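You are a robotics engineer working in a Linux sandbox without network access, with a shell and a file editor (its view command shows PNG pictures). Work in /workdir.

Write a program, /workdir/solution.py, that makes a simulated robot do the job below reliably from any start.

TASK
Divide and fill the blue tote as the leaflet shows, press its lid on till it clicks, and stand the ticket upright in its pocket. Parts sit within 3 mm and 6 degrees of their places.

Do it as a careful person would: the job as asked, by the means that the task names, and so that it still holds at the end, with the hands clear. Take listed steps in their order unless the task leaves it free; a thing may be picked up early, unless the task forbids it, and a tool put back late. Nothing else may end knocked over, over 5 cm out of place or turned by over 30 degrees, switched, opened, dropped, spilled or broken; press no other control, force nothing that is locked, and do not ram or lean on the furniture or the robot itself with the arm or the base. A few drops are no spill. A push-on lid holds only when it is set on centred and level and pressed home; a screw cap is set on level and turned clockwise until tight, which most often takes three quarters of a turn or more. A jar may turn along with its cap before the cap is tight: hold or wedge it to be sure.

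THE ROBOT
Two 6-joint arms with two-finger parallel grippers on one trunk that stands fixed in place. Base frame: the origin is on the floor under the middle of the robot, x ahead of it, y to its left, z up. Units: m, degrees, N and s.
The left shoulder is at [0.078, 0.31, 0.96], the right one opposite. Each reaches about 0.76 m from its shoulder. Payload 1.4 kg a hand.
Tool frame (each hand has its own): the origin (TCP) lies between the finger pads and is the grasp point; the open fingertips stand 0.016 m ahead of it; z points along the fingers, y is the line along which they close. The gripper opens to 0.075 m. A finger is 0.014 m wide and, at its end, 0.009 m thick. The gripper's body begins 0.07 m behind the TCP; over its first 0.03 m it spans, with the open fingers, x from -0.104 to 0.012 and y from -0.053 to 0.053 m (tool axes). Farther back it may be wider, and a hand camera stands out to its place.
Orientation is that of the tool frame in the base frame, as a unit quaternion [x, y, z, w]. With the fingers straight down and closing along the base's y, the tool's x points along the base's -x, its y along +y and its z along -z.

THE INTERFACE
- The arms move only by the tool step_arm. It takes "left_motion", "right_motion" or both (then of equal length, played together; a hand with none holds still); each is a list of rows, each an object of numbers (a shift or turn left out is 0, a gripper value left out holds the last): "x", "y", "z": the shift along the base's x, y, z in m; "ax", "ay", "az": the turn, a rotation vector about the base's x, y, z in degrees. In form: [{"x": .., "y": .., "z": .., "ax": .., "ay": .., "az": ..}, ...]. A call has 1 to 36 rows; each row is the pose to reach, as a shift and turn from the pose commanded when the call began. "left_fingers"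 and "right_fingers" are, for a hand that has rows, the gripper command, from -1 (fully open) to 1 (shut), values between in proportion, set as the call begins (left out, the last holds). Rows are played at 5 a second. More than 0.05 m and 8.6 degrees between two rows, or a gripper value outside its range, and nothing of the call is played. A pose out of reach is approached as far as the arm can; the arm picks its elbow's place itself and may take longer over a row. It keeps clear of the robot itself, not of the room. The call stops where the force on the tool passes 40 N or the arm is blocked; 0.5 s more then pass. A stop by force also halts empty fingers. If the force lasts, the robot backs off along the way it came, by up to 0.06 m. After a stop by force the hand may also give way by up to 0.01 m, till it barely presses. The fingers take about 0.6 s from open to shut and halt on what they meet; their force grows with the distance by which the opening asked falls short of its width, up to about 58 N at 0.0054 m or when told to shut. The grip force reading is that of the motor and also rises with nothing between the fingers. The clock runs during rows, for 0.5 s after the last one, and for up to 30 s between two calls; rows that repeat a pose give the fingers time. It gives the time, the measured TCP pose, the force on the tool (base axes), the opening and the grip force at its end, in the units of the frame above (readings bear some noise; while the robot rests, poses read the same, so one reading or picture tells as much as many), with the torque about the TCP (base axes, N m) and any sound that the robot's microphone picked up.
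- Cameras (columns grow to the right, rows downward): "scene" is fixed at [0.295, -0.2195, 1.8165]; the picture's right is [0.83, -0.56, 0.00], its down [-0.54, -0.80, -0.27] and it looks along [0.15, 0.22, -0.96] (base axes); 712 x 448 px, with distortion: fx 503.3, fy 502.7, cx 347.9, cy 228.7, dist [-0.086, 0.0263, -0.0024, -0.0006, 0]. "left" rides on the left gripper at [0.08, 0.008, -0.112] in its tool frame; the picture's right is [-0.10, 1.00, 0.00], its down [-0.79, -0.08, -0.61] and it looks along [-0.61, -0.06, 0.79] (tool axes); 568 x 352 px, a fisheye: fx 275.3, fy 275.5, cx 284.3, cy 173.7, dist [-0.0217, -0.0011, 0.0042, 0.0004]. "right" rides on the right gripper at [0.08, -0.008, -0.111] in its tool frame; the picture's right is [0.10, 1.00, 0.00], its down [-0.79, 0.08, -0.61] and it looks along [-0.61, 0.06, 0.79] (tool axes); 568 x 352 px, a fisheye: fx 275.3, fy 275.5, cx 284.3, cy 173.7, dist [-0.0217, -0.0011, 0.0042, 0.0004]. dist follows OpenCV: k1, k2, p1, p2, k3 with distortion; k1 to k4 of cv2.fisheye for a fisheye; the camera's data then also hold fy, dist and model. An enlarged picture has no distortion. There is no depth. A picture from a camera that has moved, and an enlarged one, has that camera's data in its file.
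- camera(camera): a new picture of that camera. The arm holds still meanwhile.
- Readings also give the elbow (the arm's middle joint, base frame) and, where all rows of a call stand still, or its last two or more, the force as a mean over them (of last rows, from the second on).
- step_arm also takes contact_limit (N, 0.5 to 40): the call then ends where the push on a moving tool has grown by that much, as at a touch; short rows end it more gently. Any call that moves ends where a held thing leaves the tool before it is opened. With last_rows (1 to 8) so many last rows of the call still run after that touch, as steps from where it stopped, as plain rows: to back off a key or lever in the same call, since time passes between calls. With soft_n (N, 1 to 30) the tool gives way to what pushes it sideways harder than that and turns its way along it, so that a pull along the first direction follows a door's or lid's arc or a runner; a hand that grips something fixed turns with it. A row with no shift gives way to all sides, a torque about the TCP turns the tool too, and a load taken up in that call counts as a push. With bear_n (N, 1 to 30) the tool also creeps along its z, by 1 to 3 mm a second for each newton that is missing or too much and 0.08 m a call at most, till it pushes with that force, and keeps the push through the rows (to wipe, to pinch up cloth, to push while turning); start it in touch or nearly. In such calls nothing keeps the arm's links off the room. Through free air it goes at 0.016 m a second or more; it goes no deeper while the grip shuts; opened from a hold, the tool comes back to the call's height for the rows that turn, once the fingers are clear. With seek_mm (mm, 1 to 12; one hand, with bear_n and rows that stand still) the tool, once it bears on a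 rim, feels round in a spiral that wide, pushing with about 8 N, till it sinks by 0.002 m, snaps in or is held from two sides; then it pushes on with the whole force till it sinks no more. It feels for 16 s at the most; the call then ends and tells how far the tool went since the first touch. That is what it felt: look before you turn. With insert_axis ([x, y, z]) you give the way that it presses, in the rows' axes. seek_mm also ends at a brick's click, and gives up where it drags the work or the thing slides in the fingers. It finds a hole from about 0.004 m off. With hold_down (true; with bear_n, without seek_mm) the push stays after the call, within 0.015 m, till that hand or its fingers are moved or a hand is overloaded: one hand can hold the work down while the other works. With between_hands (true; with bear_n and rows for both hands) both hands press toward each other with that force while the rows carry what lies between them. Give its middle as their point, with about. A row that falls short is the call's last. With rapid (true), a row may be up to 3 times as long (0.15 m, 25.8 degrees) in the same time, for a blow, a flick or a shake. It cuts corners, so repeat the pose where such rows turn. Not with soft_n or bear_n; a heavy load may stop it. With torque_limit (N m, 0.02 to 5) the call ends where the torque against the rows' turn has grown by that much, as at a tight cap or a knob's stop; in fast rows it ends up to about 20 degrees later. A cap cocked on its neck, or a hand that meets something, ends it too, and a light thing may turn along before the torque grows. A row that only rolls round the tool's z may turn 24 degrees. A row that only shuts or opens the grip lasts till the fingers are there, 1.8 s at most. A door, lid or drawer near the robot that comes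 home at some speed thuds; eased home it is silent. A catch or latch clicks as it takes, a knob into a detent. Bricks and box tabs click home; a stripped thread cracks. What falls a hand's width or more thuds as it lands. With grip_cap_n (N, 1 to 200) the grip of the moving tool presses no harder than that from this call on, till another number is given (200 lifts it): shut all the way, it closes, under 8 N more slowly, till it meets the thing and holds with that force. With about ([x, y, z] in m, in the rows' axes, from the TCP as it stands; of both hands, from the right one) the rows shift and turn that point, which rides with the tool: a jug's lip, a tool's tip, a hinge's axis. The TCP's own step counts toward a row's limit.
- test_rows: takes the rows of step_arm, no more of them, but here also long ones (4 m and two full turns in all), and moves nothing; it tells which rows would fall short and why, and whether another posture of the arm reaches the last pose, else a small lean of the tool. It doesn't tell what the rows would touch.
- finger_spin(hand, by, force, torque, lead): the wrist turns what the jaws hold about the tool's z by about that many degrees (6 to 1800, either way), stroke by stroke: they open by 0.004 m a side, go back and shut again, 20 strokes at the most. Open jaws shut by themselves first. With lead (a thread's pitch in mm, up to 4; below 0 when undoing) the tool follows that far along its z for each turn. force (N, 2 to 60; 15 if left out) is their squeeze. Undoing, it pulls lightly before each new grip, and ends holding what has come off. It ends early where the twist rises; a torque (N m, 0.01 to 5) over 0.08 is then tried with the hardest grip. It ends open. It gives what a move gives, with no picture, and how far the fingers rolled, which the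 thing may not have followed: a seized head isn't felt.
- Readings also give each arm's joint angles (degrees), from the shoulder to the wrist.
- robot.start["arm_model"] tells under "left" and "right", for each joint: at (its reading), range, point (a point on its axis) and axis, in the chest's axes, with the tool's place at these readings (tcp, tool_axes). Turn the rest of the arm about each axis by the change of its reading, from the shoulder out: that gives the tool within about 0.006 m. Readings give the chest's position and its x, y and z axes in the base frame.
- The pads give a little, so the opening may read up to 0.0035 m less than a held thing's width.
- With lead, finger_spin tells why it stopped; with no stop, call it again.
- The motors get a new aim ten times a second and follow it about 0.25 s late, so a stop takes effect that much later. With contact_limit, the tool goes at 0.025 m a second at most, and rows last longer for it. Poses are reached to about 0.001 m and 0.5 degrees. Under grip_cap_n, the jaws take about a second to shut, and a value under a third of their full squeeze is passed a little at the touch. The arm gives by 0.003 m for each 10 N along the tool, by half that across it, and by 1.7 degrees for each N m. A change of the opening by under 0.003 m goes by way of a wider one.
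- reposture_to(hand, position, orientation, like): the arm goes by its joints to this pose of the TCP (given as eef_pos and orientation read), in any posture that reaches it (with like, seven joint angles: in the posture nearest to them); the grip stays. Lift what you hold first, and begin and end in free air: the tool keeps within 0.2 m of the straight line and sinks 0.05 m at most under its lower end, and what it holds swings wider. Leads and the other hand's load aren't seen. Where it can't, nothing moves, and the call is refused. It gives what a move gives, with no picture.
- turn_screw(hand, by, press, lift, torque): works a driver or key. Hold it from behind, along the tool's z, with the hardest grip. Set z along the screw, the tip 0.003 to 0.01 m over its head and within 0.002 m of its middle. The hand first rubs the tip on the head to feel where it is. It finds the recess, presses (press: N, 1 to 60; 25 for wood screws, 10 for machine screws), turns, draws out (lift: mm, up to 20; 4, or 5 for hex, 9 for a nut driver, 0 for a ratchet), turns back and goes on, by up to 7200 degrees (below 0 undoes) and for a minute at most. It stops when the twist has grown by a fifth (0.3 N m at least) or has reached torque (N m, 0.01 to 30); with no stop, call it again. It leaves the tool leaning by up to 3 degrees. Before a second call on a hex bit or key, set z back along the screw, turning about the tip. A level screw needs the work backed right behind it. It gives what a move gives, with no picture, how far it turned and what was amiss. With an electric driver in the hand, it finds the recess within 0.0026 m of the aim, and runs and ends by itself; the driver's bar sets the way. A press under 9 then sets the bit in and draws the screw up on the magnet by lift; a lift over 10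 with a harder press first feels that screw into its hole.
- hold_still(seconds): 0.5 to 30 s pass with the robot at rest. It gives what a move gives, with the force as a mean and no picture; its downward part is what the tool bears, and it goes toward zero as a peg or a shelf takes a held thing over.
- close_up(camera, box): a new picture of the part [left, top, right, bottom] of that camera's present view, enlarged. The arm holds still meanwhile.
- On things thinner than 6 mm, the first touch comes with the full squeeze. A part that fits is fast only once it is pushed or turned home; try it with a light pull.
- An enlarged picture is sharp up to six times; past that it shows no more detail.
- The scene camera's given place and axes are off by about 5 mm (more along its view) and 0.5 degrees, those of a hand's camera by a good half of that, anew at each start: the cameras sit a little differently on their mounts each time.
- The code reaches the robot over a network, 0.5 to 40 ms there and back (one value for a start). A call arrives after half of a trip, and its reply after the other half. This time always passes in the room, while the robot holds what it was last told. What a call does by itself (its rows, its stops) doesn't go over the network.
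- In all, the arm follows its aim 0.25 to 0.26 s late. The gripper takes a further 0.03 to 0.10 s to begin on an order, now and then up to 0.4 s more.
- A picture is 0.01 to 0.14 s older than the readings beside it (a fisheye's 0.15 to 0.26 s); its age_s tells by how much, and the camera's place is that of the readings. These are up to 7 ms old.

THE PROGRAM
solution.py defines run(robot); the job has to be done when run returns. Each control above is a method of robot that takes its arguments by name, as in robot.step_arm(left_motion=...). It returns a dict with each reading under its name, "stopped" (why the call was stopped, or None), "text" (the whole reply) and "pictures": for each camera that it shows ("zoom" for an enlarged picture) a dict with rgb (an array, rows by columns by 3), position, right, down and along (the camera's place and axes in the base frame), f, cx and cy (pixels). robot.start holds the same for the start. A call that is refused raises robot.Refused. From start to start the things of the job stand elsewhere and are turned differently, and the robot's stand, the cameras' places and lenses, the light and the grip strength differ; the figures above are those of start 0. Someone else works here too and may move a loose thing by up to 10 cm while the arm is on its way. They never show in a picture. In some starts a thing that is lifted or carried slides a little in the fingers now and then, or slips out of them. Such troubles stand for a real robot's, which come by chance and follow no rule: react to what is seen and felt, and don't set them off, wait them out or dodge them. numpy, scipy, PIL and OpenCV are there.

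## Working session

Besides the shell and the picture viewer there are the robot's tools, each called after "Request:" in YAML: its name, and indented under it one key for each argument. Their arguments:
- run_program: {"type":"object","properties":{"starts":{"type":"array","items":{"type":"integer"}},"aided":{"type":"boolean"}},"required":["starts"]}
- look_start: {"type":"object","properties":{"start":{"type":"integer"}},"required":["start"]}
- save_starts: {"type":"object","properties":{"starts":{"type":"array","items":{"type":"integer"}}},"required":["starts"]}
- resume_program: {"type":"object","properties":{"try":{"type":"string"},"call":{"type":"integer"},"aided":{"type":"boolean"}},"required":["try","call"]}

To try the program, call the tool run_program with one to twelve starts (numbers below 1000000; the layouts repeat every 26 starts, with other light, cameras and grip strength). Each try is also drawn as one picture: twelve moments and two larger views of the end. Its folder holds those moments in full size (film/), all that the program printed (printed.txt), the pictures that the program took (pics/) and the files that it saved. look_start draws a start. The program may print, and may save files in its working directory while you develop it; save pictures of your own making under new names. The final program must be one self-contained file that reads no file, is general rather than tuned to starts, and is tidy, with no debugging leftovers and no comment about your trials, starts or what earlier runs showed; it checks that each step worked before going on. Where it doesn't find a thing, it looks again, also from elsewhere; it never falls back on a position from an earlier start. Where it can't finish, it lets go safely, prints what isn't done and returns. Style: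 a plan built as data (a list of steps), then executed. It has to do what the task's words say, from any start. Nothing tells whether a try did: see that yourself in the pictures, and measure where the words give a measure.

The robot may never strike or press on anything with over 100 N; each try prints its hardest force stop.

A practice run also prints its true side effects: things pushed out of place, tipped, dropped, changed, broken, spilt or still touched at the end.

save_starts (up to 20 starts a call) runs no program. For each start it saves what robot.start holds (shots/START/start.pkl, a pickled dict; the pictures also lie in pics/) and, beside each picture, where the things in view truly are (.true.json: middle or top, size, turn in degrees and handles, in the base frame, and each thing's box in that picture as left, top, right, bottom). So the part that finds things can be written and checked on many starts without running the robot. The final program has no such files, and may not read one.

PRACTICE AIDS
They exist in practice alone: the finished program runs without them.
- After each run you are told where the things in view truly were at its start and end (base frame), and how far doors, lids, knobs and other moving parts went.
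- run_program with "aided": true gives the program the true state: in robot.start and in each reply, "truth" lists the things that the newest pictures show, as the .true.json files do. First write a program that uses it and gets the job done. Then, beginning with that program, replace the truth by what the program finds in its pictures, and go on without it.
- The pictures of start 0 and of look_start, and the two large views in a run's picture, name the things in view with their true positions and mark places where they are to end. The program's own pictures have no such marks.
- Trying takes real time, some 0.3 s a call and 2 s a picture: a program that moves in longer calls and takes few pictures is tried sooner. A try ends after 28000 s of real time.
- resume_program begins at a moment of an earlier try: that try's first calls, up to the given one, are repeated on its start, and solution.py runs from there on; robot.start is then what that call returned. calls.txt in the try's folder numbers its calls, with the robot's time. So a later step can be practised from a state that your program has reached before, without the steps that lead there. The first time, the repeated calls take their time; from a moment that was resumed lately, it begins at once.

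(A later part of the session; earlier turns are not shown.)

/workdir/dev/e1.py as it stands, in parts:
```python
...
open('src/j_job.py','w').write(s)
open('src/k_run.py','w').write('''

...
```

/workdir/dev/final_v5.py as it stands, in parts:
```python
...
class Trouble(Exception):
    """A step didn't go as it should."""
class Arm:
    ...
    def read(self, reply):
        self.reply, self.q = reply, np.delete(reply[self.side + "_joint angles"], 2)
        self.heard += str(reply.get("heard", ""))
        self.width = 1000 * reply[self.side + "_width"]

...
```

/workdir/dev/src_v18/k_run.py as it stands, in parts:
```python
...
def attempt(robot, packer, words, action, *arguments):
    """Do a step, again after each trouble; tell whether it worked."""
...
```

View /workdir/runs/059_start267/film.png

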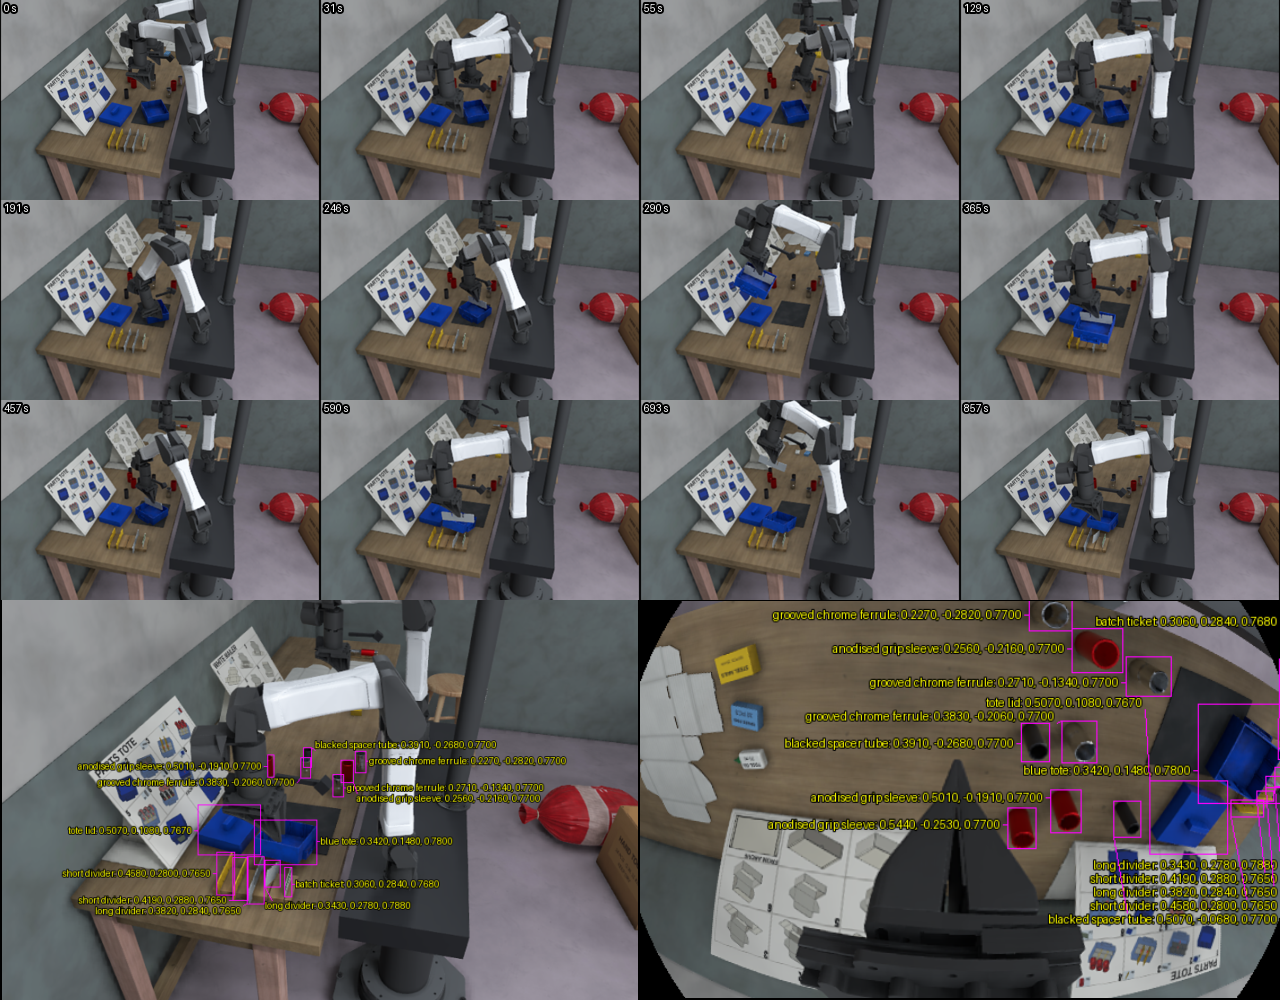

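View /workdir/runs/059_start273/film.png

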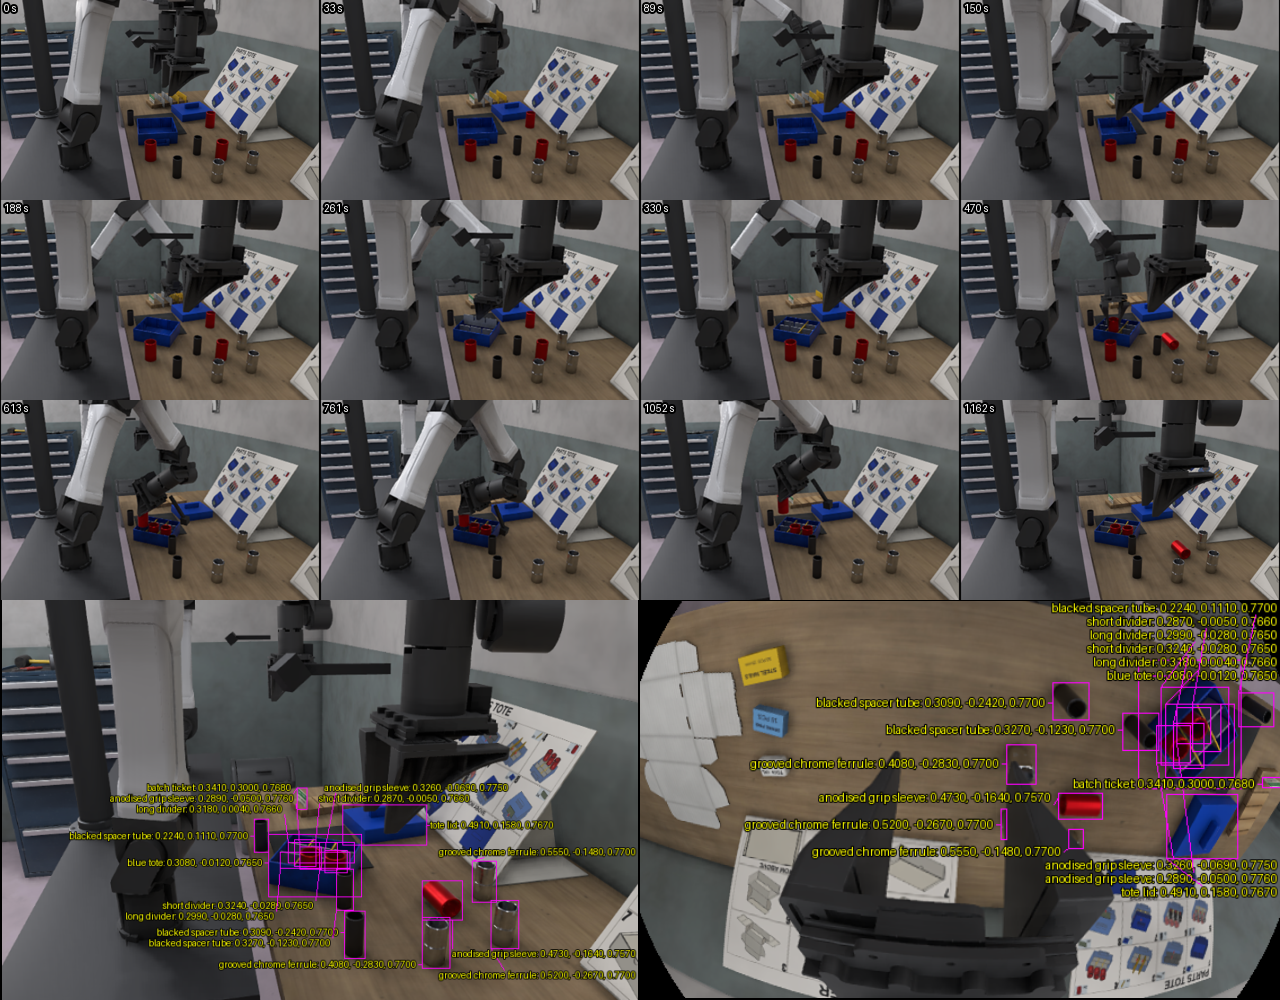

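View /workdir/runs/059_start264/film.png

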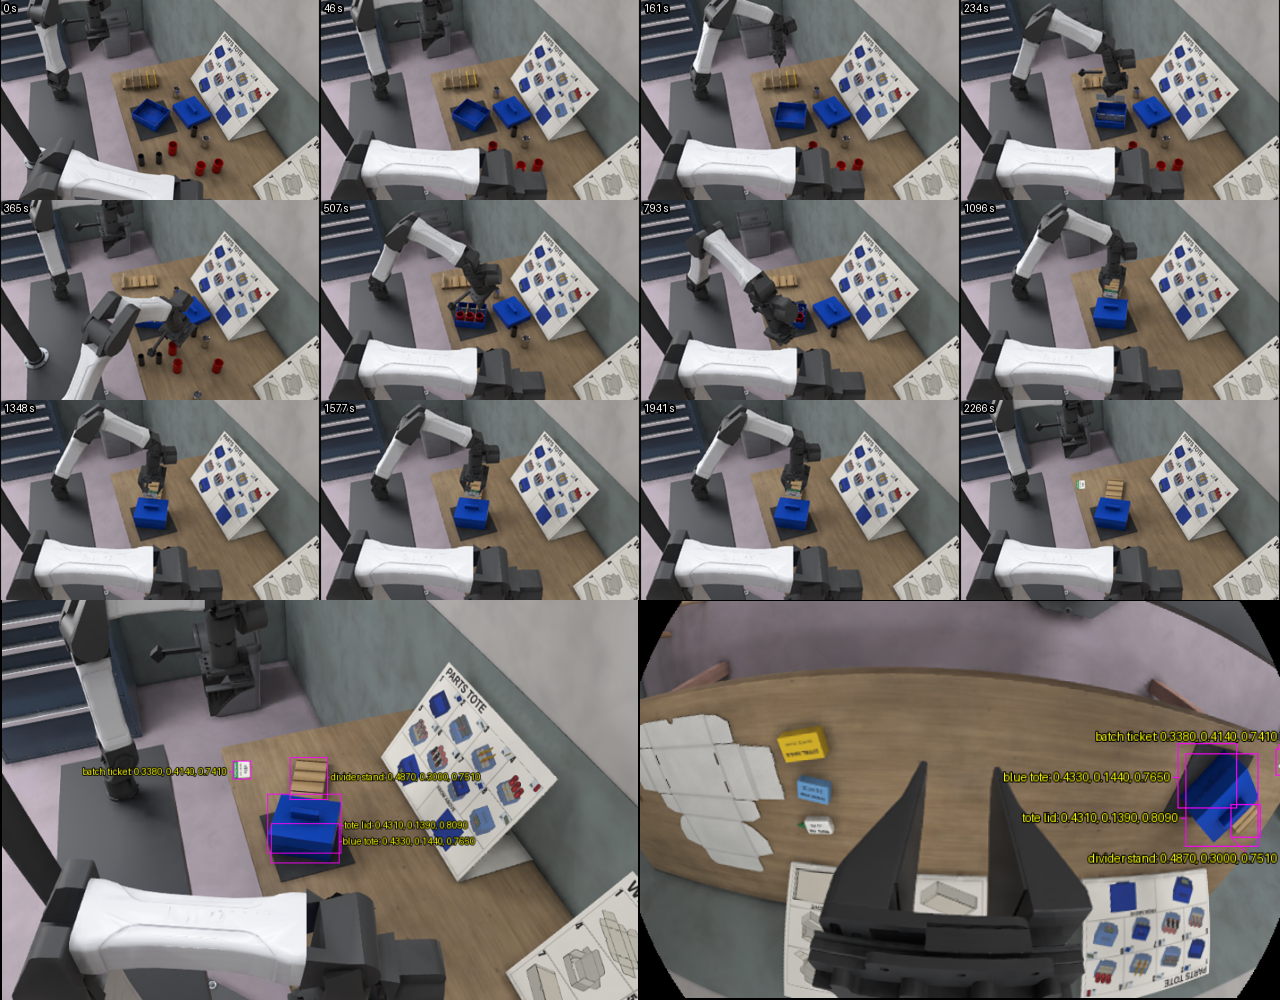

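```bash
cd /workdir/dev; cat chk.py; cmp final_v5.py ../solution.py && echo same; ls -d /workdir/tries/059* 2>/dev/null || ls /workdir
```

```text
import numpy as np,sys
G=dict(L=[(0,13,0),(0,-24,0)],S=[(-21.5,0,90),(21.5,0,90)],B=[(x,-40) for x in (-43,0,43)],C=[(x,-5.5) for x in (-43,0,43)],R=[(x,34.5) for x in (-43,0,43)],T=[(0,-64,0)],D=[(0,0,0)])
for line in sys.stdin:
    if not line.strip(): continue
    name,*items=line.split(); P=[(i[0],np.array(i[1:].split(','),float)) for i in items]
    x,y,yaw=P[0][1]; c,s=np.cos(np.radians(yaw)),np.sin(np.radians(yaw)); R=np.array([[c,-s],[s,c]]); o=np.array([x,y])+R@[0,5.25]
    out=[];ang=0
    for k,v in P[1:]:
        l=R.T@(v[:2]-o); g=min(G[k],key=lambda g:np.hypot(*(l-g[:2]))); out.append((np.hypot(*(l-g[:2])),k,np.round(l-g[:2],1)))
        if len(v)>2: ang=max(ang,abs((v[2]-yaw-g[2]+90)%180-90))
    out.sort(key=lambda t:-t[0]); print(name,'parts',len(out),'worst',' '.join('%s %.1f %s'%(k,d,e) for d,k,e in out[:3]),'angle',ang)
same
dev
pics
runs
shots
solution.py
start0
```

```bash
cd /workdir/dev; python3 chk.py <<'EOF'
261 t348,190,-20 L341,173,160 S329,203,70 L354,208,160 S369,188,70 B296,173 B335,159 B375,143 C348,190 C307,206 R321,242 R400,214 R360,227 T328,136,160 D349,195,160
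262 t373,63,-36 L362,48,144 S358,80,54 L384,78,144 S394,54,54 B317,60 B353,35 B388,10 C373,64 C338,90 C408,39 R396,95 R432,70 R362,122 T340,16,144 D376,67,144
263 t382,44,-35 L393,59,-35 S368,60,55 L371,29,-35 S403,36,55 B396,-8 B363,15 B327,39 C347,70 C417,19 C382,44 R404,76 R441,54 R371,101 T350,-4,145 D385,48,-35
265 t429,139,-24 L421,122,156 S412,152,66 L436,156,156 S450,135,67 B415,106 B374,123 C428,139 C390,158 R482,159 R405,192 R444,175 T407,86,156 D431,144,157
266 t385,79,145 L374,64,145 S399,62,-125 L396,94,145 S364,86,-125 B369,131 B440,83 B404,107 C385,79 C421,57 R398,24 R363,47 T419,126,-35 D382,75,-35
268 t333,179,-23 L325,162,-23 S315,193,67 L340,196,157 S355,176,67 B318,146 B280,164 B359,130 C370,164 C291,198 C332,181 R310,232 R347,215 R390,200 T311,126,157 D335,184,-23
269 t422,177,-16 L426,195,164 S403,188,74 L416,159,164 S443,177,75 B412,145 B371,156 B453,132 C462,165 C381,189 C421,178 R391,227 R472,204 R433,217 T407,122,165 D423,182,165
271 t323,155,-21 L316,137,159 S305,167,69 L329,172,159 S344,152,69 B270,138 B310,122 B351,107 C364,138 C281,169 C323,156 R336,192 R376,178 R299,207 T303,100,159 D325,159,160
272 t361,115,147 L351,100,147 S340,122,-123 B343,168 B414,120 B380,145 C361,116 C326,139 R375,57 R339,82 T394,164,-33 D358,110,-33
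EOF
ls /workdir/runs | tail -30; ls /workdir/runs/*059*264* ; wc -l ../solution.py
```

```text
261 parts 14 worst R 2.4 [-2.3  0.6] B 2.0 [-1.6  1.2] R 1.6 [-1.4 -0.9] angle 0
262 parts 15 worst C 1.9 [-1.2  1.5] R 1.6 [-0.6  1.5] T 1.6 [0.9 1.3] angle 0
263 parts 15 worst R 2.3 [-0.4  2.3] B 1.7 [-1.7  0.2] T 1.7 [1.3 1.1] angle 0
265 parts 13 worst R 2.7 [-2.7  0.1] B 2.4 [-0.7 -2.2] T 2.0 [1.5 1.4] angle 1.0
266 parts 13 worst C 2.5 [ 0.9 -2.4] R 2.3 [ 0.8 -2.2] B 1.3 [-0.1  1.3] angle 0
268 parts 15 worst C 3.4 [-3.1  1.3] C 3.2 [-3.1  0.9] C 2.4 [-1.7  1.7] angle 0
269 parts 15 worst R 2.4 [-2.4 -0. ] T 1.9 [0.7 1.7] R 1.8 [-0.5  1.7] angle 1.0
271 parts 15 worst C 2.1 [-1.2 -1.7] R 2.0 [2.  0.2] R 1.9 [-1.8  0.7] angle 1.0
272 parts 11 worst B 2.1 [1.3 1.7] R 1.3 [-0.3  1.3] T 1.0 [-1.  -0.3] angle 0
056_start241
056_start244
056_start247
056_start248
057_start221
057_start241
057_start247
057_start248
058_start251
058_start252
058_start253
058_start254
058_start255
058_start256
058_start257
058_start258
058_start259
058_start260
059_start261
059_start262
059_start263
059_start264
059_start265
059_start266
059_start267
059_start268
059_start269
059_start271
059_start272
059_start273
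calls.txt
film
film.png
pics
printed.txt
solution.py
1857 ../solution.py
```

```bash
cd /workdir/runs; for d in 058* 059*; do if [ -d "$d" ]; then echo "$d calls=$(wc -l < $d/calls.txt) $(stat -c %y $d/printed.txt | cut -c12-19) $(tail -1 $d/printed.txt | cut -c1-150)"; fi; done; nproc; uptime
```

```text
058_start251 calls=453 04:41:27 The tote is filled and shut, and the ticket stands in its pocket.
058_start252 calls=458 04:42:03 The tote is filled and shut, and the ticket stands in its pocket.
058_start253 calls=421 04:40:41 The tote is filled and shut, and the ticket stands in its pocket.
058_start254 calls=422 04:41:17 The tote is filled and shut, and the ticket stands in its pocket.
058_start255 calls=482 04:43:12 The tote is filled and shut, and the ticket stands in its pocket.
058_start256 calls=501 04:44:13 The tote is filled and shut, and the ticket stands in its pocket.
058_start257 calls=496 04:43:32 The tote is filled and shut, and the ticket stands in its pocket.
058_start258 calls=536 04:45:16 The tote is filled and shut, and the ticket stands in its pocket.
058_start259 calls=537 04:45:03 The tote is filled and shut, and the ticket stands in its pocket.
058_start260 calls=460 04:43:02 The tote is filled and shut, and the ticket stands in its pocket.
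059_start261 calls=428 05:18:49 The tote is filled and shut, and the ticket stands in its pocket.
059_start262 calls=492 05:26:04 The tote is filled and shut, and the ticket stands in its pocket.
059_start263 calls=463 05:22:18 The tote is filled and shut, and the ticket stands in its pocket.
059_start264 calls=1216 05:54:31 Not done: stand the ticket in its pocket; see that the ticket stands upright
059_start265 calls=541 05:25:00 The tote is filled and shut, and the ticket stands in its pocket.
059_start266 calls=420 05:21:25 The tote is filled and shut, and the ticket stands in its pocket.
059_start267 calls=336 05:24:48 Not done: slot in a long divider; slot in a short divider; stand a red sleeve in its cell; see that a red sleeve has kept its place; stand a chrome fe
059_start268 calls=691 05:30:51 The tote is filled and shut, and the ticket stands in its pocket.
059_start269 calls=486 05:28:33 The tote is filled and shut, and the ticket stands in its pocket.
059_start271 calls=675 05:34:41 The tote is filled and shut, and the ticket stands in its pocket.
059_start272 calls=468 05:22:04 The tote is filled and shut, and the ticket stands in its pocket.
059_start273 calls=510 05:29:43 Not done: stand a red sleeve in its cell; see that a red sleeve has kept its place; stand a chrome ferrule in its cell; see that a chrome ferrule has 
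2
 05:57:11 up 13:36,  0 users,  load average: 0.50, 0.18, 0.87
```

```bash
cd /workdir; stat -c '%y %n' dev/final_v4.py dev/final_v5.py solution.py runs/058_start251/* runs/059_start261/* | cut -c12-19,36-; for s in 264 267 268; do echo "== $s"; cut -c1-170 runs/059_start$s/printed.txt | head -30; done; ls dev/src; grep -n "^def \|^class \|^    def " solution.py | tail -75 | cut -c1-110
```

```text
04:20:46 dev/final_v4.py
04:53:30 dev/final_v5.py
04:53:30 solution.py
00:00:00 runs/058_start251/calls.txt
04:41:55 runs/058_start251/film
00:00:00 runs/058_start251/film.png
04:41:25 runs/058_start251/pics
04:41:27 runs/058_start251/printed.txt
04:21:21 runs/058_start251/solution.py
00:00:00 runs/059_start261/calls.txt
05:19:23 runs/059_start261/film
00:00:00 runs/059_start261/film.png
05:18:45 runs/059_start261/pics
05:18:49 runs/059_start261/printed.txt
04:54:23 runs/059_start261/solution.py
== 264
Trouble while trying to stand a red sleeve in its cell: the red sleeve wasn't where it had been
Trouble while trying to stand the ticket in its pocket: the ticket doesn't go into the pocket
Trouble while trying to stand the ticket in its pocket: the ticket doesn't go into the pocket
Trouble while trying to stand the ticket in its pocket: the ticket doesn't go into the pocket
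Trouble while trying to stand the ticket in its pocket: the ticket doesn't go into the pocket
Trouble while trying to stand the ticket in its pocket: the ticket doesn't go into the pocket
Trouble while trying to stand the ticket in its pocket: the ticket doesn't go into the pocket
Trouble while trying to stand the ticket in its pocket: the ticket doesn't go into the pocket
Trouble while trying to stand the ticket in its pocket: the ticket doesn't go into the pocket
Trouble while trying to stand the ticket in its pocket: the ticket doesn't go into the pocket
Not done: stand the ticket in its pocket; see that the ticket stands upright
== 267
Trouble while trying to slot in a long divider: the tote can't be found
Trouble while trying to slot in a long divider: the tote can't be found
Trouble while trying to slot in a long divider: the tote wasn't where it had been
Trouble while trying to slot in a long divider: the tote can't be found
Trouble while trying to slot in a long divider: the tote can't be found
Trouble while trying to slot in a long divider: the tote can't be found
Trouble while trying to slot in a long divider: the tote wasn't where it had been
Trouble while trying to slot in a long divider: the tote can't be found
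Trouble while trying to slot in a long divider: the tote can't be found
Not done: slot in a long divider; slot in a short divider; stand a red sleeve in its cell; see that a red sleeve has kept its place; stand a chrome ferrule in its cell; s
== 268
Trouble while trying to stand a chrome ferrule in its cell: the right arm stopped: stopped in row 9 (right hand): the held thing left the tool; the commanded pose is now 
Trouble while trying to stand a black tube in its cell: the right arm stopped: stopped in row 9 (right hand): the held thing left the tool; the commanded pose is now the 
Trouble while trying to stand a black tube in its cell: the black tube wasn't where it had been
Trouble while trying to press the lid on till it clicks: the left arm stopped: stopped in row 9 (left hand): the held thing left the tool; the commanded pose is now the m
The tote is filled and shut, and the ticket stands in its pocket.
a_head.py
b_geom.py
c_shapes.py
d_vision.py
e_arm.py
f_world.py
g_scene.py
h_plan.py
i_work.py
j_job.py
k_run.py
889:    def circle(self, arm, point, sides, size=95):
903:    def spot(self, views, group, floor, area=AREA, others=()):
921:    def confirm(self, views, thing, floor):
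942:    def note_tubes(self, views):
959:    def discover(self, views, shape, floor, group=None):
967:    def survey(self):
991:class Hold:
997:    def __init__(self, pose, width, opening, cost=0.0, force=FULL_FORCE, fall=0.0, slack=5.0):
1002:def tip_at(x, y, z, heading, tilt):
1007:def holds(shape, toppled=False, cramped=False):
1033:def symmetries(shape, pose):
1043:class Grip:
1047:    def __init__(self, cost, arm, thing, hold, start, end):
1050:    def is_firm(self):
1055:def effort(arm, pose, width, obstacles, reserve=0):
1070:def best_grips(arms, thing, goals, obstacles, reserve=0):
1072:    def easiest(arm, hold, pose, width, reserve=0):
1087:def best_grip(arms, thing, goal, obstacles, reserve=0):
1091:def centring_grip(arms, tube, goal, obstacles):
1093:    def cost(arm, hold, way):
1119:def corners(thing, margin=14):
1128:class Worker(Scene):
1134:    def __init__(self, robot):
1138:    def refit(self, view, thing, *spreads):
1150:    def refit_rack(self, view, match):
1161:    def refit_held(self, view):
1174:    def refit_held_tube(self, view, tube, hold):
1191:    def traces(self, views, thing, area):
1219:    def find(self, arm, thing):
1238:    def hover(self, arm, stand, target, heights, tolerance, width=None, rise=35):
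1260:    def fetch(self, grip):
1286:    def release(self, gap, base=None):
1293:    def easiest(self, shape, goal, reserve=0):
1303:    def take(self, shape, goal):
1323:    def drawn_racks(self):
1327:    def short_cost(self, rack, tote):
1339:    def draw_rack(self):
1350:    def free_spots(self, thing):
1365:    def best_stop(self, thing, stops, later, most):
1377:    def relay(self, thing, goal, later=(), away_from=()):
1395:    def make_room(self, thing):
1403:    def set_down(self, spot):
1413:    def offset(self, thing, goal):
1416:    def line_up(self, goal, heights, tolerance=1.0):
1422:    def guide(self, poses, swing=0.0, pitch=0.0):
1429:    def lower(self, goal, path):
1434:    def sink(self, goal, heights, ahead=0.0):
1444:    def slide_in(self, mouth, bias, aside):
1457:    def recover(self, afresh):
1473:    def put_aside(self):
1481:    def withdraw(self):
1497:def cornered(end, x, z, lean=8, roll=4.5):
1502:class Packer(Worker):
1506:    def choose_berth(self):
1535:    def face_tote(self):
1543:    def ready_lid(self):
1549:    def turn_tote(self, arm, angle):
1575:    def slot_divider(self, shape, goal):
1605:    def stand_tube(self, shape, goal):
1617:    def bring_tube(self, shape, goal):
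1627:    def lower_tube(self, tube, goal, ahead):
1642:    def nearest_arm(self):
1645:    def cells(self):
1650:    def measure_tubes(self):
1666:    def centre_tubes(self):
1686:    def squeeze(self, grip, hand):
1705:    def clicked(self):
1708:    def close_tote(self):
1719:    def set_lid(self):
1735:    def press_lid(self):
1754:    def far_end(self, tote):
1758:    def pocket_ticket(self):
1800:    def check_ticket(self):
1834:def attempt(robot, packer, words, action, *arguments):
1848:def run(robot):
```

```bash
cd /workdir; sed -n '1500,1857p' solution.py
```

```text
class Packer(Worker):
    """Each step does its part of the job and checks it, or raises Trouble; `astray` are tubes left off centre."""
    astray = ()

    def choose_berth(self):
        """Settle how the tote is to stand, on its spot or just beside it, so that the hands can put everything in."""
        arm, home = self.left, self.tote.position
        ticket = next(part for part in self.things if part.shape is TICKET)
        racks = [self.rack.pose] + self.drawn_racks()[-2:]
        moves = [(0, 0), (arm.radial(home), -25), (bearing(home), 30)]
        rim = [place(turn("z", angle), [88, 0, 25]) for angle in range(0, 360, 10)]

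        def berth(move, yaw):
            return standing(*place(standing(*home, move[0]), [move[1], 0, 0]), arm.radial(home) + yaw)

        @functools.cache
        def cost(move, yaw):
            pose = berth(move, yaw)
            return 20 / np.clip(clearance(place(pose, rim), self.others(self.tote)), 2, 15) + np.minimum([
                min(self.short_cost(rack, pose) + (rack is not racks[0]) for rack in racks),
                best_grip([arm], ticket, pose @ cornered(self.far_end(pose), 28, 20), [(CLOSED, pose)], RESERVE).cost,
                best_grip(self.arms, Thing(LID, pose @ LID_PLACE), pose @ LID_PLACE, []).cost / 2], 15).sum()

        def bother(move, yaw):
            turning = wrap(arm.radial(home) + yaw - bearing(self.tote.pose[:, 0]))
            return abs(move[1]) / 40 + abs(turning) / 180 + abs(wrap(2 * yaw)) / 100

        least, yaws = np.inf, [side + yaw for side in (0, 180) for yaw in range(-20, 21, 5)]
        for move, yaw in sorted(itertools.product(moves, yaws), key=lambda way: bother(*way)):
            if bother(move, yaw) + EASY < least:
                total = bother(move, yaw) + max(cost(move, yaw - 5), cost(move, yaw + 5), EASY)
                least, self.berth = (total, berth(move, yaw)) if total < least else (least, self.berth)

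    def face_tote(self):
        for _ in range(5):
            angle = wrap(bearing(self.berth[:, 0]) - bearing(self.tote.pose[:, 0]))
            if abs(angle) < 6 and apart(self.tote.pose, self.berth) < 15:
                return
            self.turn_tote(self.left, angle)
        raise Trouble("the tote doesn't turn")

    def ready_lid(self):
        """Bring the lid nearer now if the filled tote would stand in the hand's way."""
        later = [(FILLED, self.tote.pose)] + [body for body in self.others(self.lid) if body[0] not in TUBES]
        if best_grip(self.arms, self.lid, self.tote.pose @ LID_PLACE, later, 1.5 * RESERVE).cost == np.inf:
            self.relay(self.lid, LID_PLACE, later)

    def turn_tote(self, arm, angle):
        """Take the tote by its wall to its berth, and turn it as far towards the angle as the wrist goes."""
        tote = self.tote

        def sweep(hold):
            poses = [standing(*self.berth[:2, 3], tote.position[2], bearing(tote.pose[:, 0]) + part) @ hold.pose
                     for part in np.linspace(0, angle, int(abs(angle) / 6) + 2)]
            return list(itertools.takewhile(lambda pose: effort(arm, pose, hold.opening, [], 12) < np.inf, poses))

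        def worth(hold):
            reaching = effort(arm, tote.pose @ hold.pose, hold.opening, self.others(tote))
            return -np.inf if reaching == np.inf or not sweep(hold) else len(sweep(hold)) - reaching - hold.cost

        hold = max(holds(TOTE), key=worth)
        if worth(hold) == -np.inf:
            raise Trouble("the tote's walls are out of reach")
        self.fetch(Grip(0, arm, tote, hold, np.eye(4), np.eye(4)))
        poses = sweep(hold)
        arm.lift(20)
        arm.move(shift(z=24) @ poses[0], step=15)
        arm.play([arm.joints(shift(z=24) @ pose) for pose in poses])
        arm.move(shift(z=-3) @ poses[-1], step=9, rest=2)
        self.release(14)
        if not self.refit(self.view(arm, corners(tote)), tote, ROUGH):
            self.find(arm, tote)

    def slot_divider(self, shape, goal):
        """Where a divider comes down on the ribs, the height of that touch tells how low it hangs in the fingers."""
        arm, thing, goal = self.take(shape, goal)
        aside = 0.0
        for bias in BIASES:
            height = self.slide_in(goal @ shift(z=RIB_TOP - FLOOR), bias, aside)
            stray = self.offset(thing, goal)[1]
            if height > -6:
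                thing.put(shift(z=np.clip(height, -1.5, 1.5) - height) @ thing.pose, arm)
            elif abs(stray) < 3:
                height = self.lower(goal, [(0, aside, z) for z in (20, 15, 10, 5, -1, -3)])
                if height < 16.5:
                    break
            aside = np.clip(aside - 0.7 * stray * (abs(stray) > 1.2), -7, 7)
            arm.lift(54 - self.offset(thing, goal)[2])
        else:
            raise Trouble(f"the {thing.name} doesn't go into its slots")
        if height > 1.5:
            self.lower(goal, [(0, aside, -4 - min(height, 5))])
        self.release(8, self.tote)
        for view in self.circle(arm, self.tote.position, [(40, 15, 290)]):
            thing.put(self.tote.pose @ goal, self.tote)
            thing.tries += 1
            self.refit(view, self.tote, NEAR)
            seen, offset = self.refit(view, thing, IN_RIBS), self.offset(thing, goal)
            if thing.tries < 3 and (not seen or any(abs(offset[1:]) > (4, 5, 8, 4, 4))):
                raise Trouble(f"the {thing.name} isn't home in its slots")
        thing.put(self.tote.pose @ goal, self.tote)
        thing.in_place = True

    def stand_tube(self, shape, goal):
        """Stand a tube in a cell, unless one is there already, and see that it and the others are on their places."""
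        there = [thing for thing in self.things if thing.shape is shape and thing.base is self.tote
                 and apart(thing.pose, self.tote.pose @ goal) < 12]
        tube = there[0] if there else self.bring_tube(shape, goal)
        tube.in_place, tube.tries = True, tube.tries + 1
        if tube not in self.measure_tubes() and tube.tries < 3:
            tube.in_place = False
            self.find(self.nearest_arm(), tube)
            raise Trouble(f"the {tube.name} isn't seen standing in its cell")
        self.centre_tubes()

    def bring_tube(self, shape, goal):
        arm, tube, goal = self.take(shape, goal)
        for _ in range(4):
            self.line_up(goal @ shift(0.5), (76, 50), 1.2)
            if self.lower_tube(tube, goal, 1.4):
                self.release(7, self.tote)
                return tube
            arm.lift(62 - self.offset(tube, goal)[2])
        raise Trouble(f"the {tube.name} doesn't go into its cell")

    def lower_tube(self, tube, goal, ahead):
        """Lower a tube till it stands, or till the fingers are just above the rim; tell whether it got so far."""
        hand = place(inverse(tube.local), hand_points(self.grip.hold.width))
        least = (TOTE.height * (np.hypot(*hand[:, :2].T) < 125) - hand[:, 2]).max() + 4.5 - FLOOR
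        if least > 27:
            self.grip.passing = True
            raise Trouble(f"the {tube.name} has swung in the fingers")
        for z, offset in self.sink(goal, np.maximum((44, 39, 33, 27, 17, 9, 2, -1.5, -2, -3, -4), least), ahead):
            if np.hypot(*offset[:2]) > 7.5:
                return False
            down = z < max(least + 0.1, 0) and offset[2] < max(least + 2, 1)
            if down and np.hypot(offset[0] - ahead, offset[1]) < 1.2 or z < 20 and offset[2] > 33:
                break
        return offset[2] < max(least, 0) + 6

    def nearest_arm(self):
        return min(self.arms, key=lambda arm: apart(arm.pose, self.tote.pose))

    def cells(self):
        """The tubes that have been stood in the tote, each with its place there."""
        return {tube: min(PLACES[tube.shape], key=lambda goal: apart(goal, tube.local))
                for tube in self.things if tube.shape in TUBES and tube.in_place}

    def measure_tubes(self):
        """See where the tubes stand in their cells, and return those that show; the camera sees them a little near."""
        arm, seen = self.nearest_arm(), []
        if arm.pose[2, 3] > 930 or apart(arm.pose, self.tote.pose) > 110:
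            self.circle(arm, self.tote.position, ALL_ROUND[:1])
        view = self.view(arm, corners(self.tote))
        self.refit(view, self.tote, NEAR)
        bias = 0.75 * (inverse(self.tote.pose) @ arm.pose)[:2, 0]
        for tube, goal in self.cells().items():
            tube.put(self.tote.pose @ goal, self.tote)
            if self.refit(view, tube, IN_CELL):
                play = np.array([20 - tube.shape.radius, 2])
                tube.local = goal @ shift(*np.clip(self.offset(tube, goal)[:2] - bias, -play, play))
                seen.append(tube)
        return seen

    def centre_tubes(self):
        """Centre the tube that is farthest off, look at them all again, and so on; a finger may nudge a neighbour."""
        while True:
            cells = self.cells()
            offs = {tube: apart(tube.local, goal) for tube, goal in cells.items()}
            self.astray = [tube for tube in cells if offs[tube] > 3]
            grips = (centring_grip(self.arms, tube, self.tote.pose @ cells[tube], self.others(None))
                     for tube in sorted(cells, key=offs.get, reverse=True)
                     if offs[tube] > min(2.1 + 0.2 * tube.squeezes, 2.9) and tube.squeezes < 7)
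            grip = next((grip for grip in grips if grip.cost < np.inf), None)
            if not grip:
                return
            grip.thing.squeezes += 1
            try:
                self.squeeze(grip, cells[grip.thing] @ grip.end @ grip.hold.pose)
            except Trouble as trouble:
                print(f"Trouble while trying to centre a {grip.thing.name}: {trouble}")
                self.recover(afresh=False)
            self.measure_tubes()

    def squeeze(self, grip, hand):
        """Bring the open hand to its pose in the tote and, if it gets there, shut the fingers once round the tube."""
        def over(height):
            return shift(z=height) @ self.tote.pose @ hand

        arm, steer = grip.arm, np.zeros(3)
        self.call(arm)
        self.hover(arm, self.tote, over, (60, 32), 1.2, grip.hold.opening)
        for height in 26, 20, 14, 9, 4, 0, -1, -2:
            arm.move(shift(*steer) @ over(height), rest=2)
            steer = np.clip(steer - 0.55 * (arm.pose - over(height))[:3, 3], -4, 4)
            miss = place(inverse(over(0)) @ arm.pose, [0, 0, 10]) - [0, 0, 10]
            if height < 5 and abs(miss[1]) < 0.9 and np.linalg.norm(miss) < 4:
                with contextlib.suppress(Trouble):
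                    arm.grip(0, grip.hold.force)
                arm.grip(grip.hold.width + 7)
                break
        arm.lift(70)

    def clicked(self):
        return any("snap" in arm.heard for arm in self.arms)

    def close_tote(self):
        if not self.lid.in_place:
            self.set_lid()
        if not self.clicked():
            self.press_lid()
        if not self.clicked():
            self.lid.in_place = False
            raise Trouble("the lid didn't click")
        self.tote.shape = CLOSED
        self.things = [thing for thing in self.things if thing.base is not self.tote and thing is not self.lid]

    def set_lid(self):
        arm, lid, goal = self.take(LID, LID_PLACE)
        for _ in range(5):
            self.line_up(goal, (50, 35), 1.2)
            for z, offset in self.sink(goal, (30, 25, 20, 15, 11, 9, 6, 3, 0, -2, -3, -4)):
                if z == 15:
                    self.refit(self.view(arm, corners(self.tote)), self.tote, CLOSE)
                if z < 0 and offset[2] < 2.5 and np.hypot(*offset[:2]) < 2.5:
                    self.release(20)
                    lid.in_place = True
                    return
                if offset[2] > z + 12:
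                    break
            arm.lift(45 - offset[2])
        raise Trouble("the lid doesn't go over the rim")

    def press_lid(self):
        """Press ever harder on the middle of the handle, with the fingers shut, till the lid snaps."""
        def touching(arm, tilt, z=0):
            return shift(*place(self.lid.pose, [0, 0, 54 + z])) @ tip_at(0, 0, 0, arm.radial(self.lid.position), tilt)

        arm, tilt = min(itertools.product(self.arms, (10, 20, 30, 40)),
                        key=lambda way: effort(way[0], touching(*way), 0, [], 2 * RESERVE) + way[1] / 25)
        handle = functools.partial(touching, arm, tilt)
        self.call(arm)
        self.hover(arm, self.lid, handle, (40, 15), 1.5, width=0)
        arm.move(handle(), step=5, rest=2)
        for depth in range(30, 140, 12):
            clicked = self.clicked()
            arm.play([arm.pressing(handle(), depth)] * 3)
            if clicked or arm.reply[arm.side + "_ft_force"][2] > 30:
                break
        arm.play([arm.joints(handle())] * 2)
        arm.lift(60)

    def far_end(self, tote):
        """1 if the pocket's +x end is the one farther from the left shoulder, else -1."""
        return np.sign(np.cos(np.radians(bearing(tote[:, 0]) - self.left.radial(tote[:, 3]))))

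    def pocket_ticket(self):
        """The ticket is held by its edges and leans outward, so that the fingers pass the lid.

        One corner goes in through the pocket's open front and follows its back to the end, till the other drops in.
        The wrist is pitched against the drag, which would drive that corner down and wedge it.
        """
        end = self.far_end(self.tote.pose)
        arm, ticket, _ = self.take(TICKET, cornered(end, 28, 20))

        def bottom():
            return place(inverse(self.tote.pose) @ ticket.pose, [[32, 0, 0], [-32, 0, 0]])

        def aim(x, z, righted=0):
            lean = np.degrees(np.arctan((6 - ticket.local[0, 3]) / 29)) + spare
            return cornered(end, x, z, np.clip(lean, 6, 13) - 1.5 * righted, 4.5 - 3 * righted) @ self.grip.end

        def over(height):
            return self.tote.pose @ aim(22, 30 + height) @ inverse(ticket.local)

        def lead(start, goal, swing, pitch=0.0):
            self.guide([aim(*point) for point in np.linspace(start, goal, 4)[1:]], -end * arm.sign * swing, pitch)

        for spare in 2, 4, 0.5, 3:
            self.hover(arm, self.tote, over, (50, 0), 1.5, rise=55)
            lead((22, 30), (22, 17), 0)
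            lead((22, 17), (22, 17), 1.7)
            pitch = -1.0
            for x in range(30, 50, 2):
                lead((x - 3, 15), (x, 15), 1.5, pitch)
                if max(end * bottom()[:, 0]) > 33.5:
                    break
                pitch = np.clip(pitch + 0.8 * (arm.joints(arm.target) - arm.q)[1:4].sum(), -7, 0)
            lead((x, 15, 0), (35, 9, 1), 1.0, pitch / 3)
            self.refit(self.view(arm, corners(self.tote)), self.tote, NEAR)
            if bottom()[:, 2].max() < 18.5 and bottom()[:, 1].mean() > -66:
                break
            arm.lift(30)
        else:
            raise Trouble("the ticket doesn't go into the pocket")
        self.release(20, self.tote)
        ticket.in_place = True

    def check_ticket(self):
        """Look at the pocket's front to see whether the ticket stands in it and hides the blue wall."""
        ticket = next(thing for thing in self.things if thing.shape is TICKET)
        face = [[(x, 0, z) for x in range(-24, 25, 6) for z in (24, 30, 36)]]
        inward = np.sign(wrap(bearing(self.tote.pose[:, 1]) - self.left.radial(self.tote.position)))
        for swing, tilt in (60, 15), (45, 25), (75, 5):
            for view in self.circle(self.left, place(self.tote.pose, [0, -50, 20]), [(inward * swing, tilt, 270)], 100):
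                ticket.put(self.tote.pose @ TICKET_PLACE, self.tote)
                seen = self.refit(view, self.tote, NEAR) and self.refit(view, ticket, (1, 1.5, 4, 5, 2, 1))
                offset = self.offset(ticket, TICKET_PLACE)
                blue = likeness("blue", view.sample(view.rgb, view.project(place(ticket.pose, face))[0])).mean()
                if seen and blue < 0.4 and offset[2] < 5.5 and np.abs(offset[3:]).max() < 6:
                    return
        raise Trouble("the ticket isn't seen upright in its pocket")


# ---------------------------------------------------------------- the plan and its execution

TRIES = 9
PLAN = [
    ("find the things on the table", Packer.survey),
    ("choose how the tote is to stand", Packer.choose_berth),
    ("turn the tote towards the left hand", Packer.face_tote),
    ("have the lid within reach", Packer.ready_lid),
    *[(f"slot in a {shape.name}", Packer.slot_divider, shape, goal)
      for shape in (LONG, SHORT) for goal in PLACES[shape]],
    *[(words.format(shape.name), Packer.stand_tube, shape, goal) for shape in TUBES
      for words in ("stand a {} in its cell", "see that a {} has kept its place") for goal in PLACES[shape]],
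    ("press the lid on till it clicks", Packer.close_tote),
    ("stand the ticket in its pocket", Packer.pocket_ticket),
    ("see that the ticket stands upright", Packer.check_ticket),
]


def attempt(robot, packer, words, action, *arguments):
    """Do a step, again after each trouble; tell whether it worked."""
    packer.faint.clear()
    for count in range(TRIES):
        try:
            if count:
                packer.recover(afresh=count in (3, 5, 7))
            action(packer, *arguments)
            return True
        except (Trouble, robot.Refused, ValueError, cv2.error) as trouble:
            print(f"Trouble while trying to {words}: {trouble}")
    return False


def run(robot):
    packer = Packer(robot)
    done = len(list(itertools.takewhile(lambda step: attempt(robot, packer, *step), PLAN)))
    clear = attempt(robot, packer, "take the hands away", Packer.withdraw)
    undone = list(dict.fromkeys(step[0] for step in PLAN[done:])) + ["take the hands away"] * (not clear)
    undone += [f"centre a {tube.name} in its cell" for tube in packer.astray]
    if undone:
        print("Not done: " + "; ".join(undone))
    else:
        print("The tote is filled and shut, and the ticket stands in its pocket.")
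```

```bash
cd /workdir/dev; python3 - <<'EOF'
import glob, itertools
for f in sorted(glob.glob('/workdir/runs/0[45]*/printed.txt')):
    L=[l.strip() for l in open(f) if l.strip()]
    T=[l for l in L if l.startswith('Trouble')]
    for k,g in itertools.groupby(T):
        n=len(list(g))
        if n>=4: print(f.split('/')[-2], n, k[24:110], '|', L[-1][:30])
p='src/k_run.py'; s=open(p).read()
a='''    """Do a step, again after each trouble; tell whether it worked."""
    packer.faint.clear()
'''
b='''    """Do a step, again after each trouble unless the same one keeps coming; tell whether it worked."""
    packer.faint.clear()
    troubles = []
'''
c='''            print(f"Trouble while trying to {words}: {trouble}")
'''
d=c+'''            troubles.append(str(trouble))
            if troubles[-REPEATS:] == [str(trouble)] * REPEATS:
                break
'''
t=open('final_v5.py').read()
assert t.count(a)==1 and t.count(c)==1 and t.count('TRIES = 9\n')==1 and 'REPEATS' not in t
open('final_v6.py','w').write(t.replace(a,b).replace(c,d).replace('TRIES = 9\n','TRIES, REPEATS = 9, 4\n'))
EOF
diff final_v5.py final_v6.py
python3 -B - <<'EOF'
import final_v6 as m, types
class R: Refused=KeyError
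p=types.SimpleNamespace(faint=set(),recover=lambda afresh:None)
def mk(seq):
    it=iter(seq)
    def f(_):
        w=next(it)
        if w: raise m.Trouble(w)
    return f
print(m.attempt(R,p,'x',mk('aaaa')), m.attempt(R,p,'y',mk(['a','a','a','b','a',''])))
EOF
ls /workdir/runs | grep -E 'start(27[4-9]|28[0-9])$'; ls /workdir/shots | grep -E '^(27[4-9]|28[0-9])$'
```

```text
040_start25 4 slot in a long divider: the long divider isn't home in its slots | calls 498 time 982.7
040_start9 4 find the things on the table: the lid isn't seen clearly | calls 633 time 1410.4
041_start204 7 stand a black tube in its cell: the black tube isn't seen in the fingers | calls 430 time 891.7
041_start206 6 stand a red sleeve in its cell: the red sleeve can't be found | calls 335 time 932.8
042_start204 7 stand a red sleeve in its cell: the tote wasn't where it had been | calls 304 time 706.1
042_start206 7 slot in a short divider: the short divider is out of reach | calls 131 time 332.7
043_start215 7 stand the ticket in its pocket: the ticket doesn't go into the pocket | calls 926 time 1717.3
043_start218 4 slot in a short divider: the short divider doesn't go into its slots | calls 455 time 926.1
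044_start215 7 stand the ticket in its pocket: the ticket doesn't go into the pocket | calls 953 time 1773.1
047_start232 7 stand the ticket in its pocket: the rack wasn't where it had been | calls 459 time 965.4
049_start205 5 stand a chrome ferrule in its cell: the chrome ferrule is out of reach | calls 321 time 763.5
050_start214 6 stand a red sleeve in its cell: the red sleeve is out of reach | calls 200 time 512.7
051_start214 6 stand a red sleeve in its cell: the red sleeve doesn't go into its cell | calls 475 time 974.5
052_start244 7 slot in a short divider: the hand doesn't come to rest over the tote | calls 278 time 600.2
056_start221 9 turn the tote towards the left hand: the hand doesn't come to rest over the tote | calls 208 time 479.8
059_start264 9 stand the ticket in its pocket: the ticket doesn't go into the pocket | Not done: stand the ticket in 
1818c1818
< TRIES = 9
---
> TRIES, REPEATS = 9, 4
1835c1835
<     """Do a step, again after each trouble; tell whether it worked."""
---
>     """Do a step, again after each trouble unless the same one keeps coming; tell whether it worked."""
1836a1837
>     troubles = []
1844a1846,1848
>             troubles.append(str(trouble))
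>             if troubles[-REPEATS:] == [str(trouble)] * REPEATS:
>                 break
Trouble while trying to x: a
Trouble while trying to x: a
Trouble while trying to x: a
Trouble while trying to x: a
Trouble while trying to y: a
Trouble while trying to y: a
Trouble while trying to y: a
Trouble while trying to y: b
Trouble while trying to y: a
False True
```

```bash
cd /workdir/dev; sed -i 's/^TRIES, REPEATS = 9, 4$/TRIES, REPEATS = 9, 5/' final_v6.py && cp final_v6.py ../solution.py && python3 -B -c "import ast;ast.parse(open('../solution.py').read())" && grep -n REPEATS ../solution.py; rm -rf ../__pycache__
```

```text
1818:TRIES, REPEATS = 9, 5
1847:            if troubles[-REPEATS:] == [str(trouble)] * REPEATS:
```

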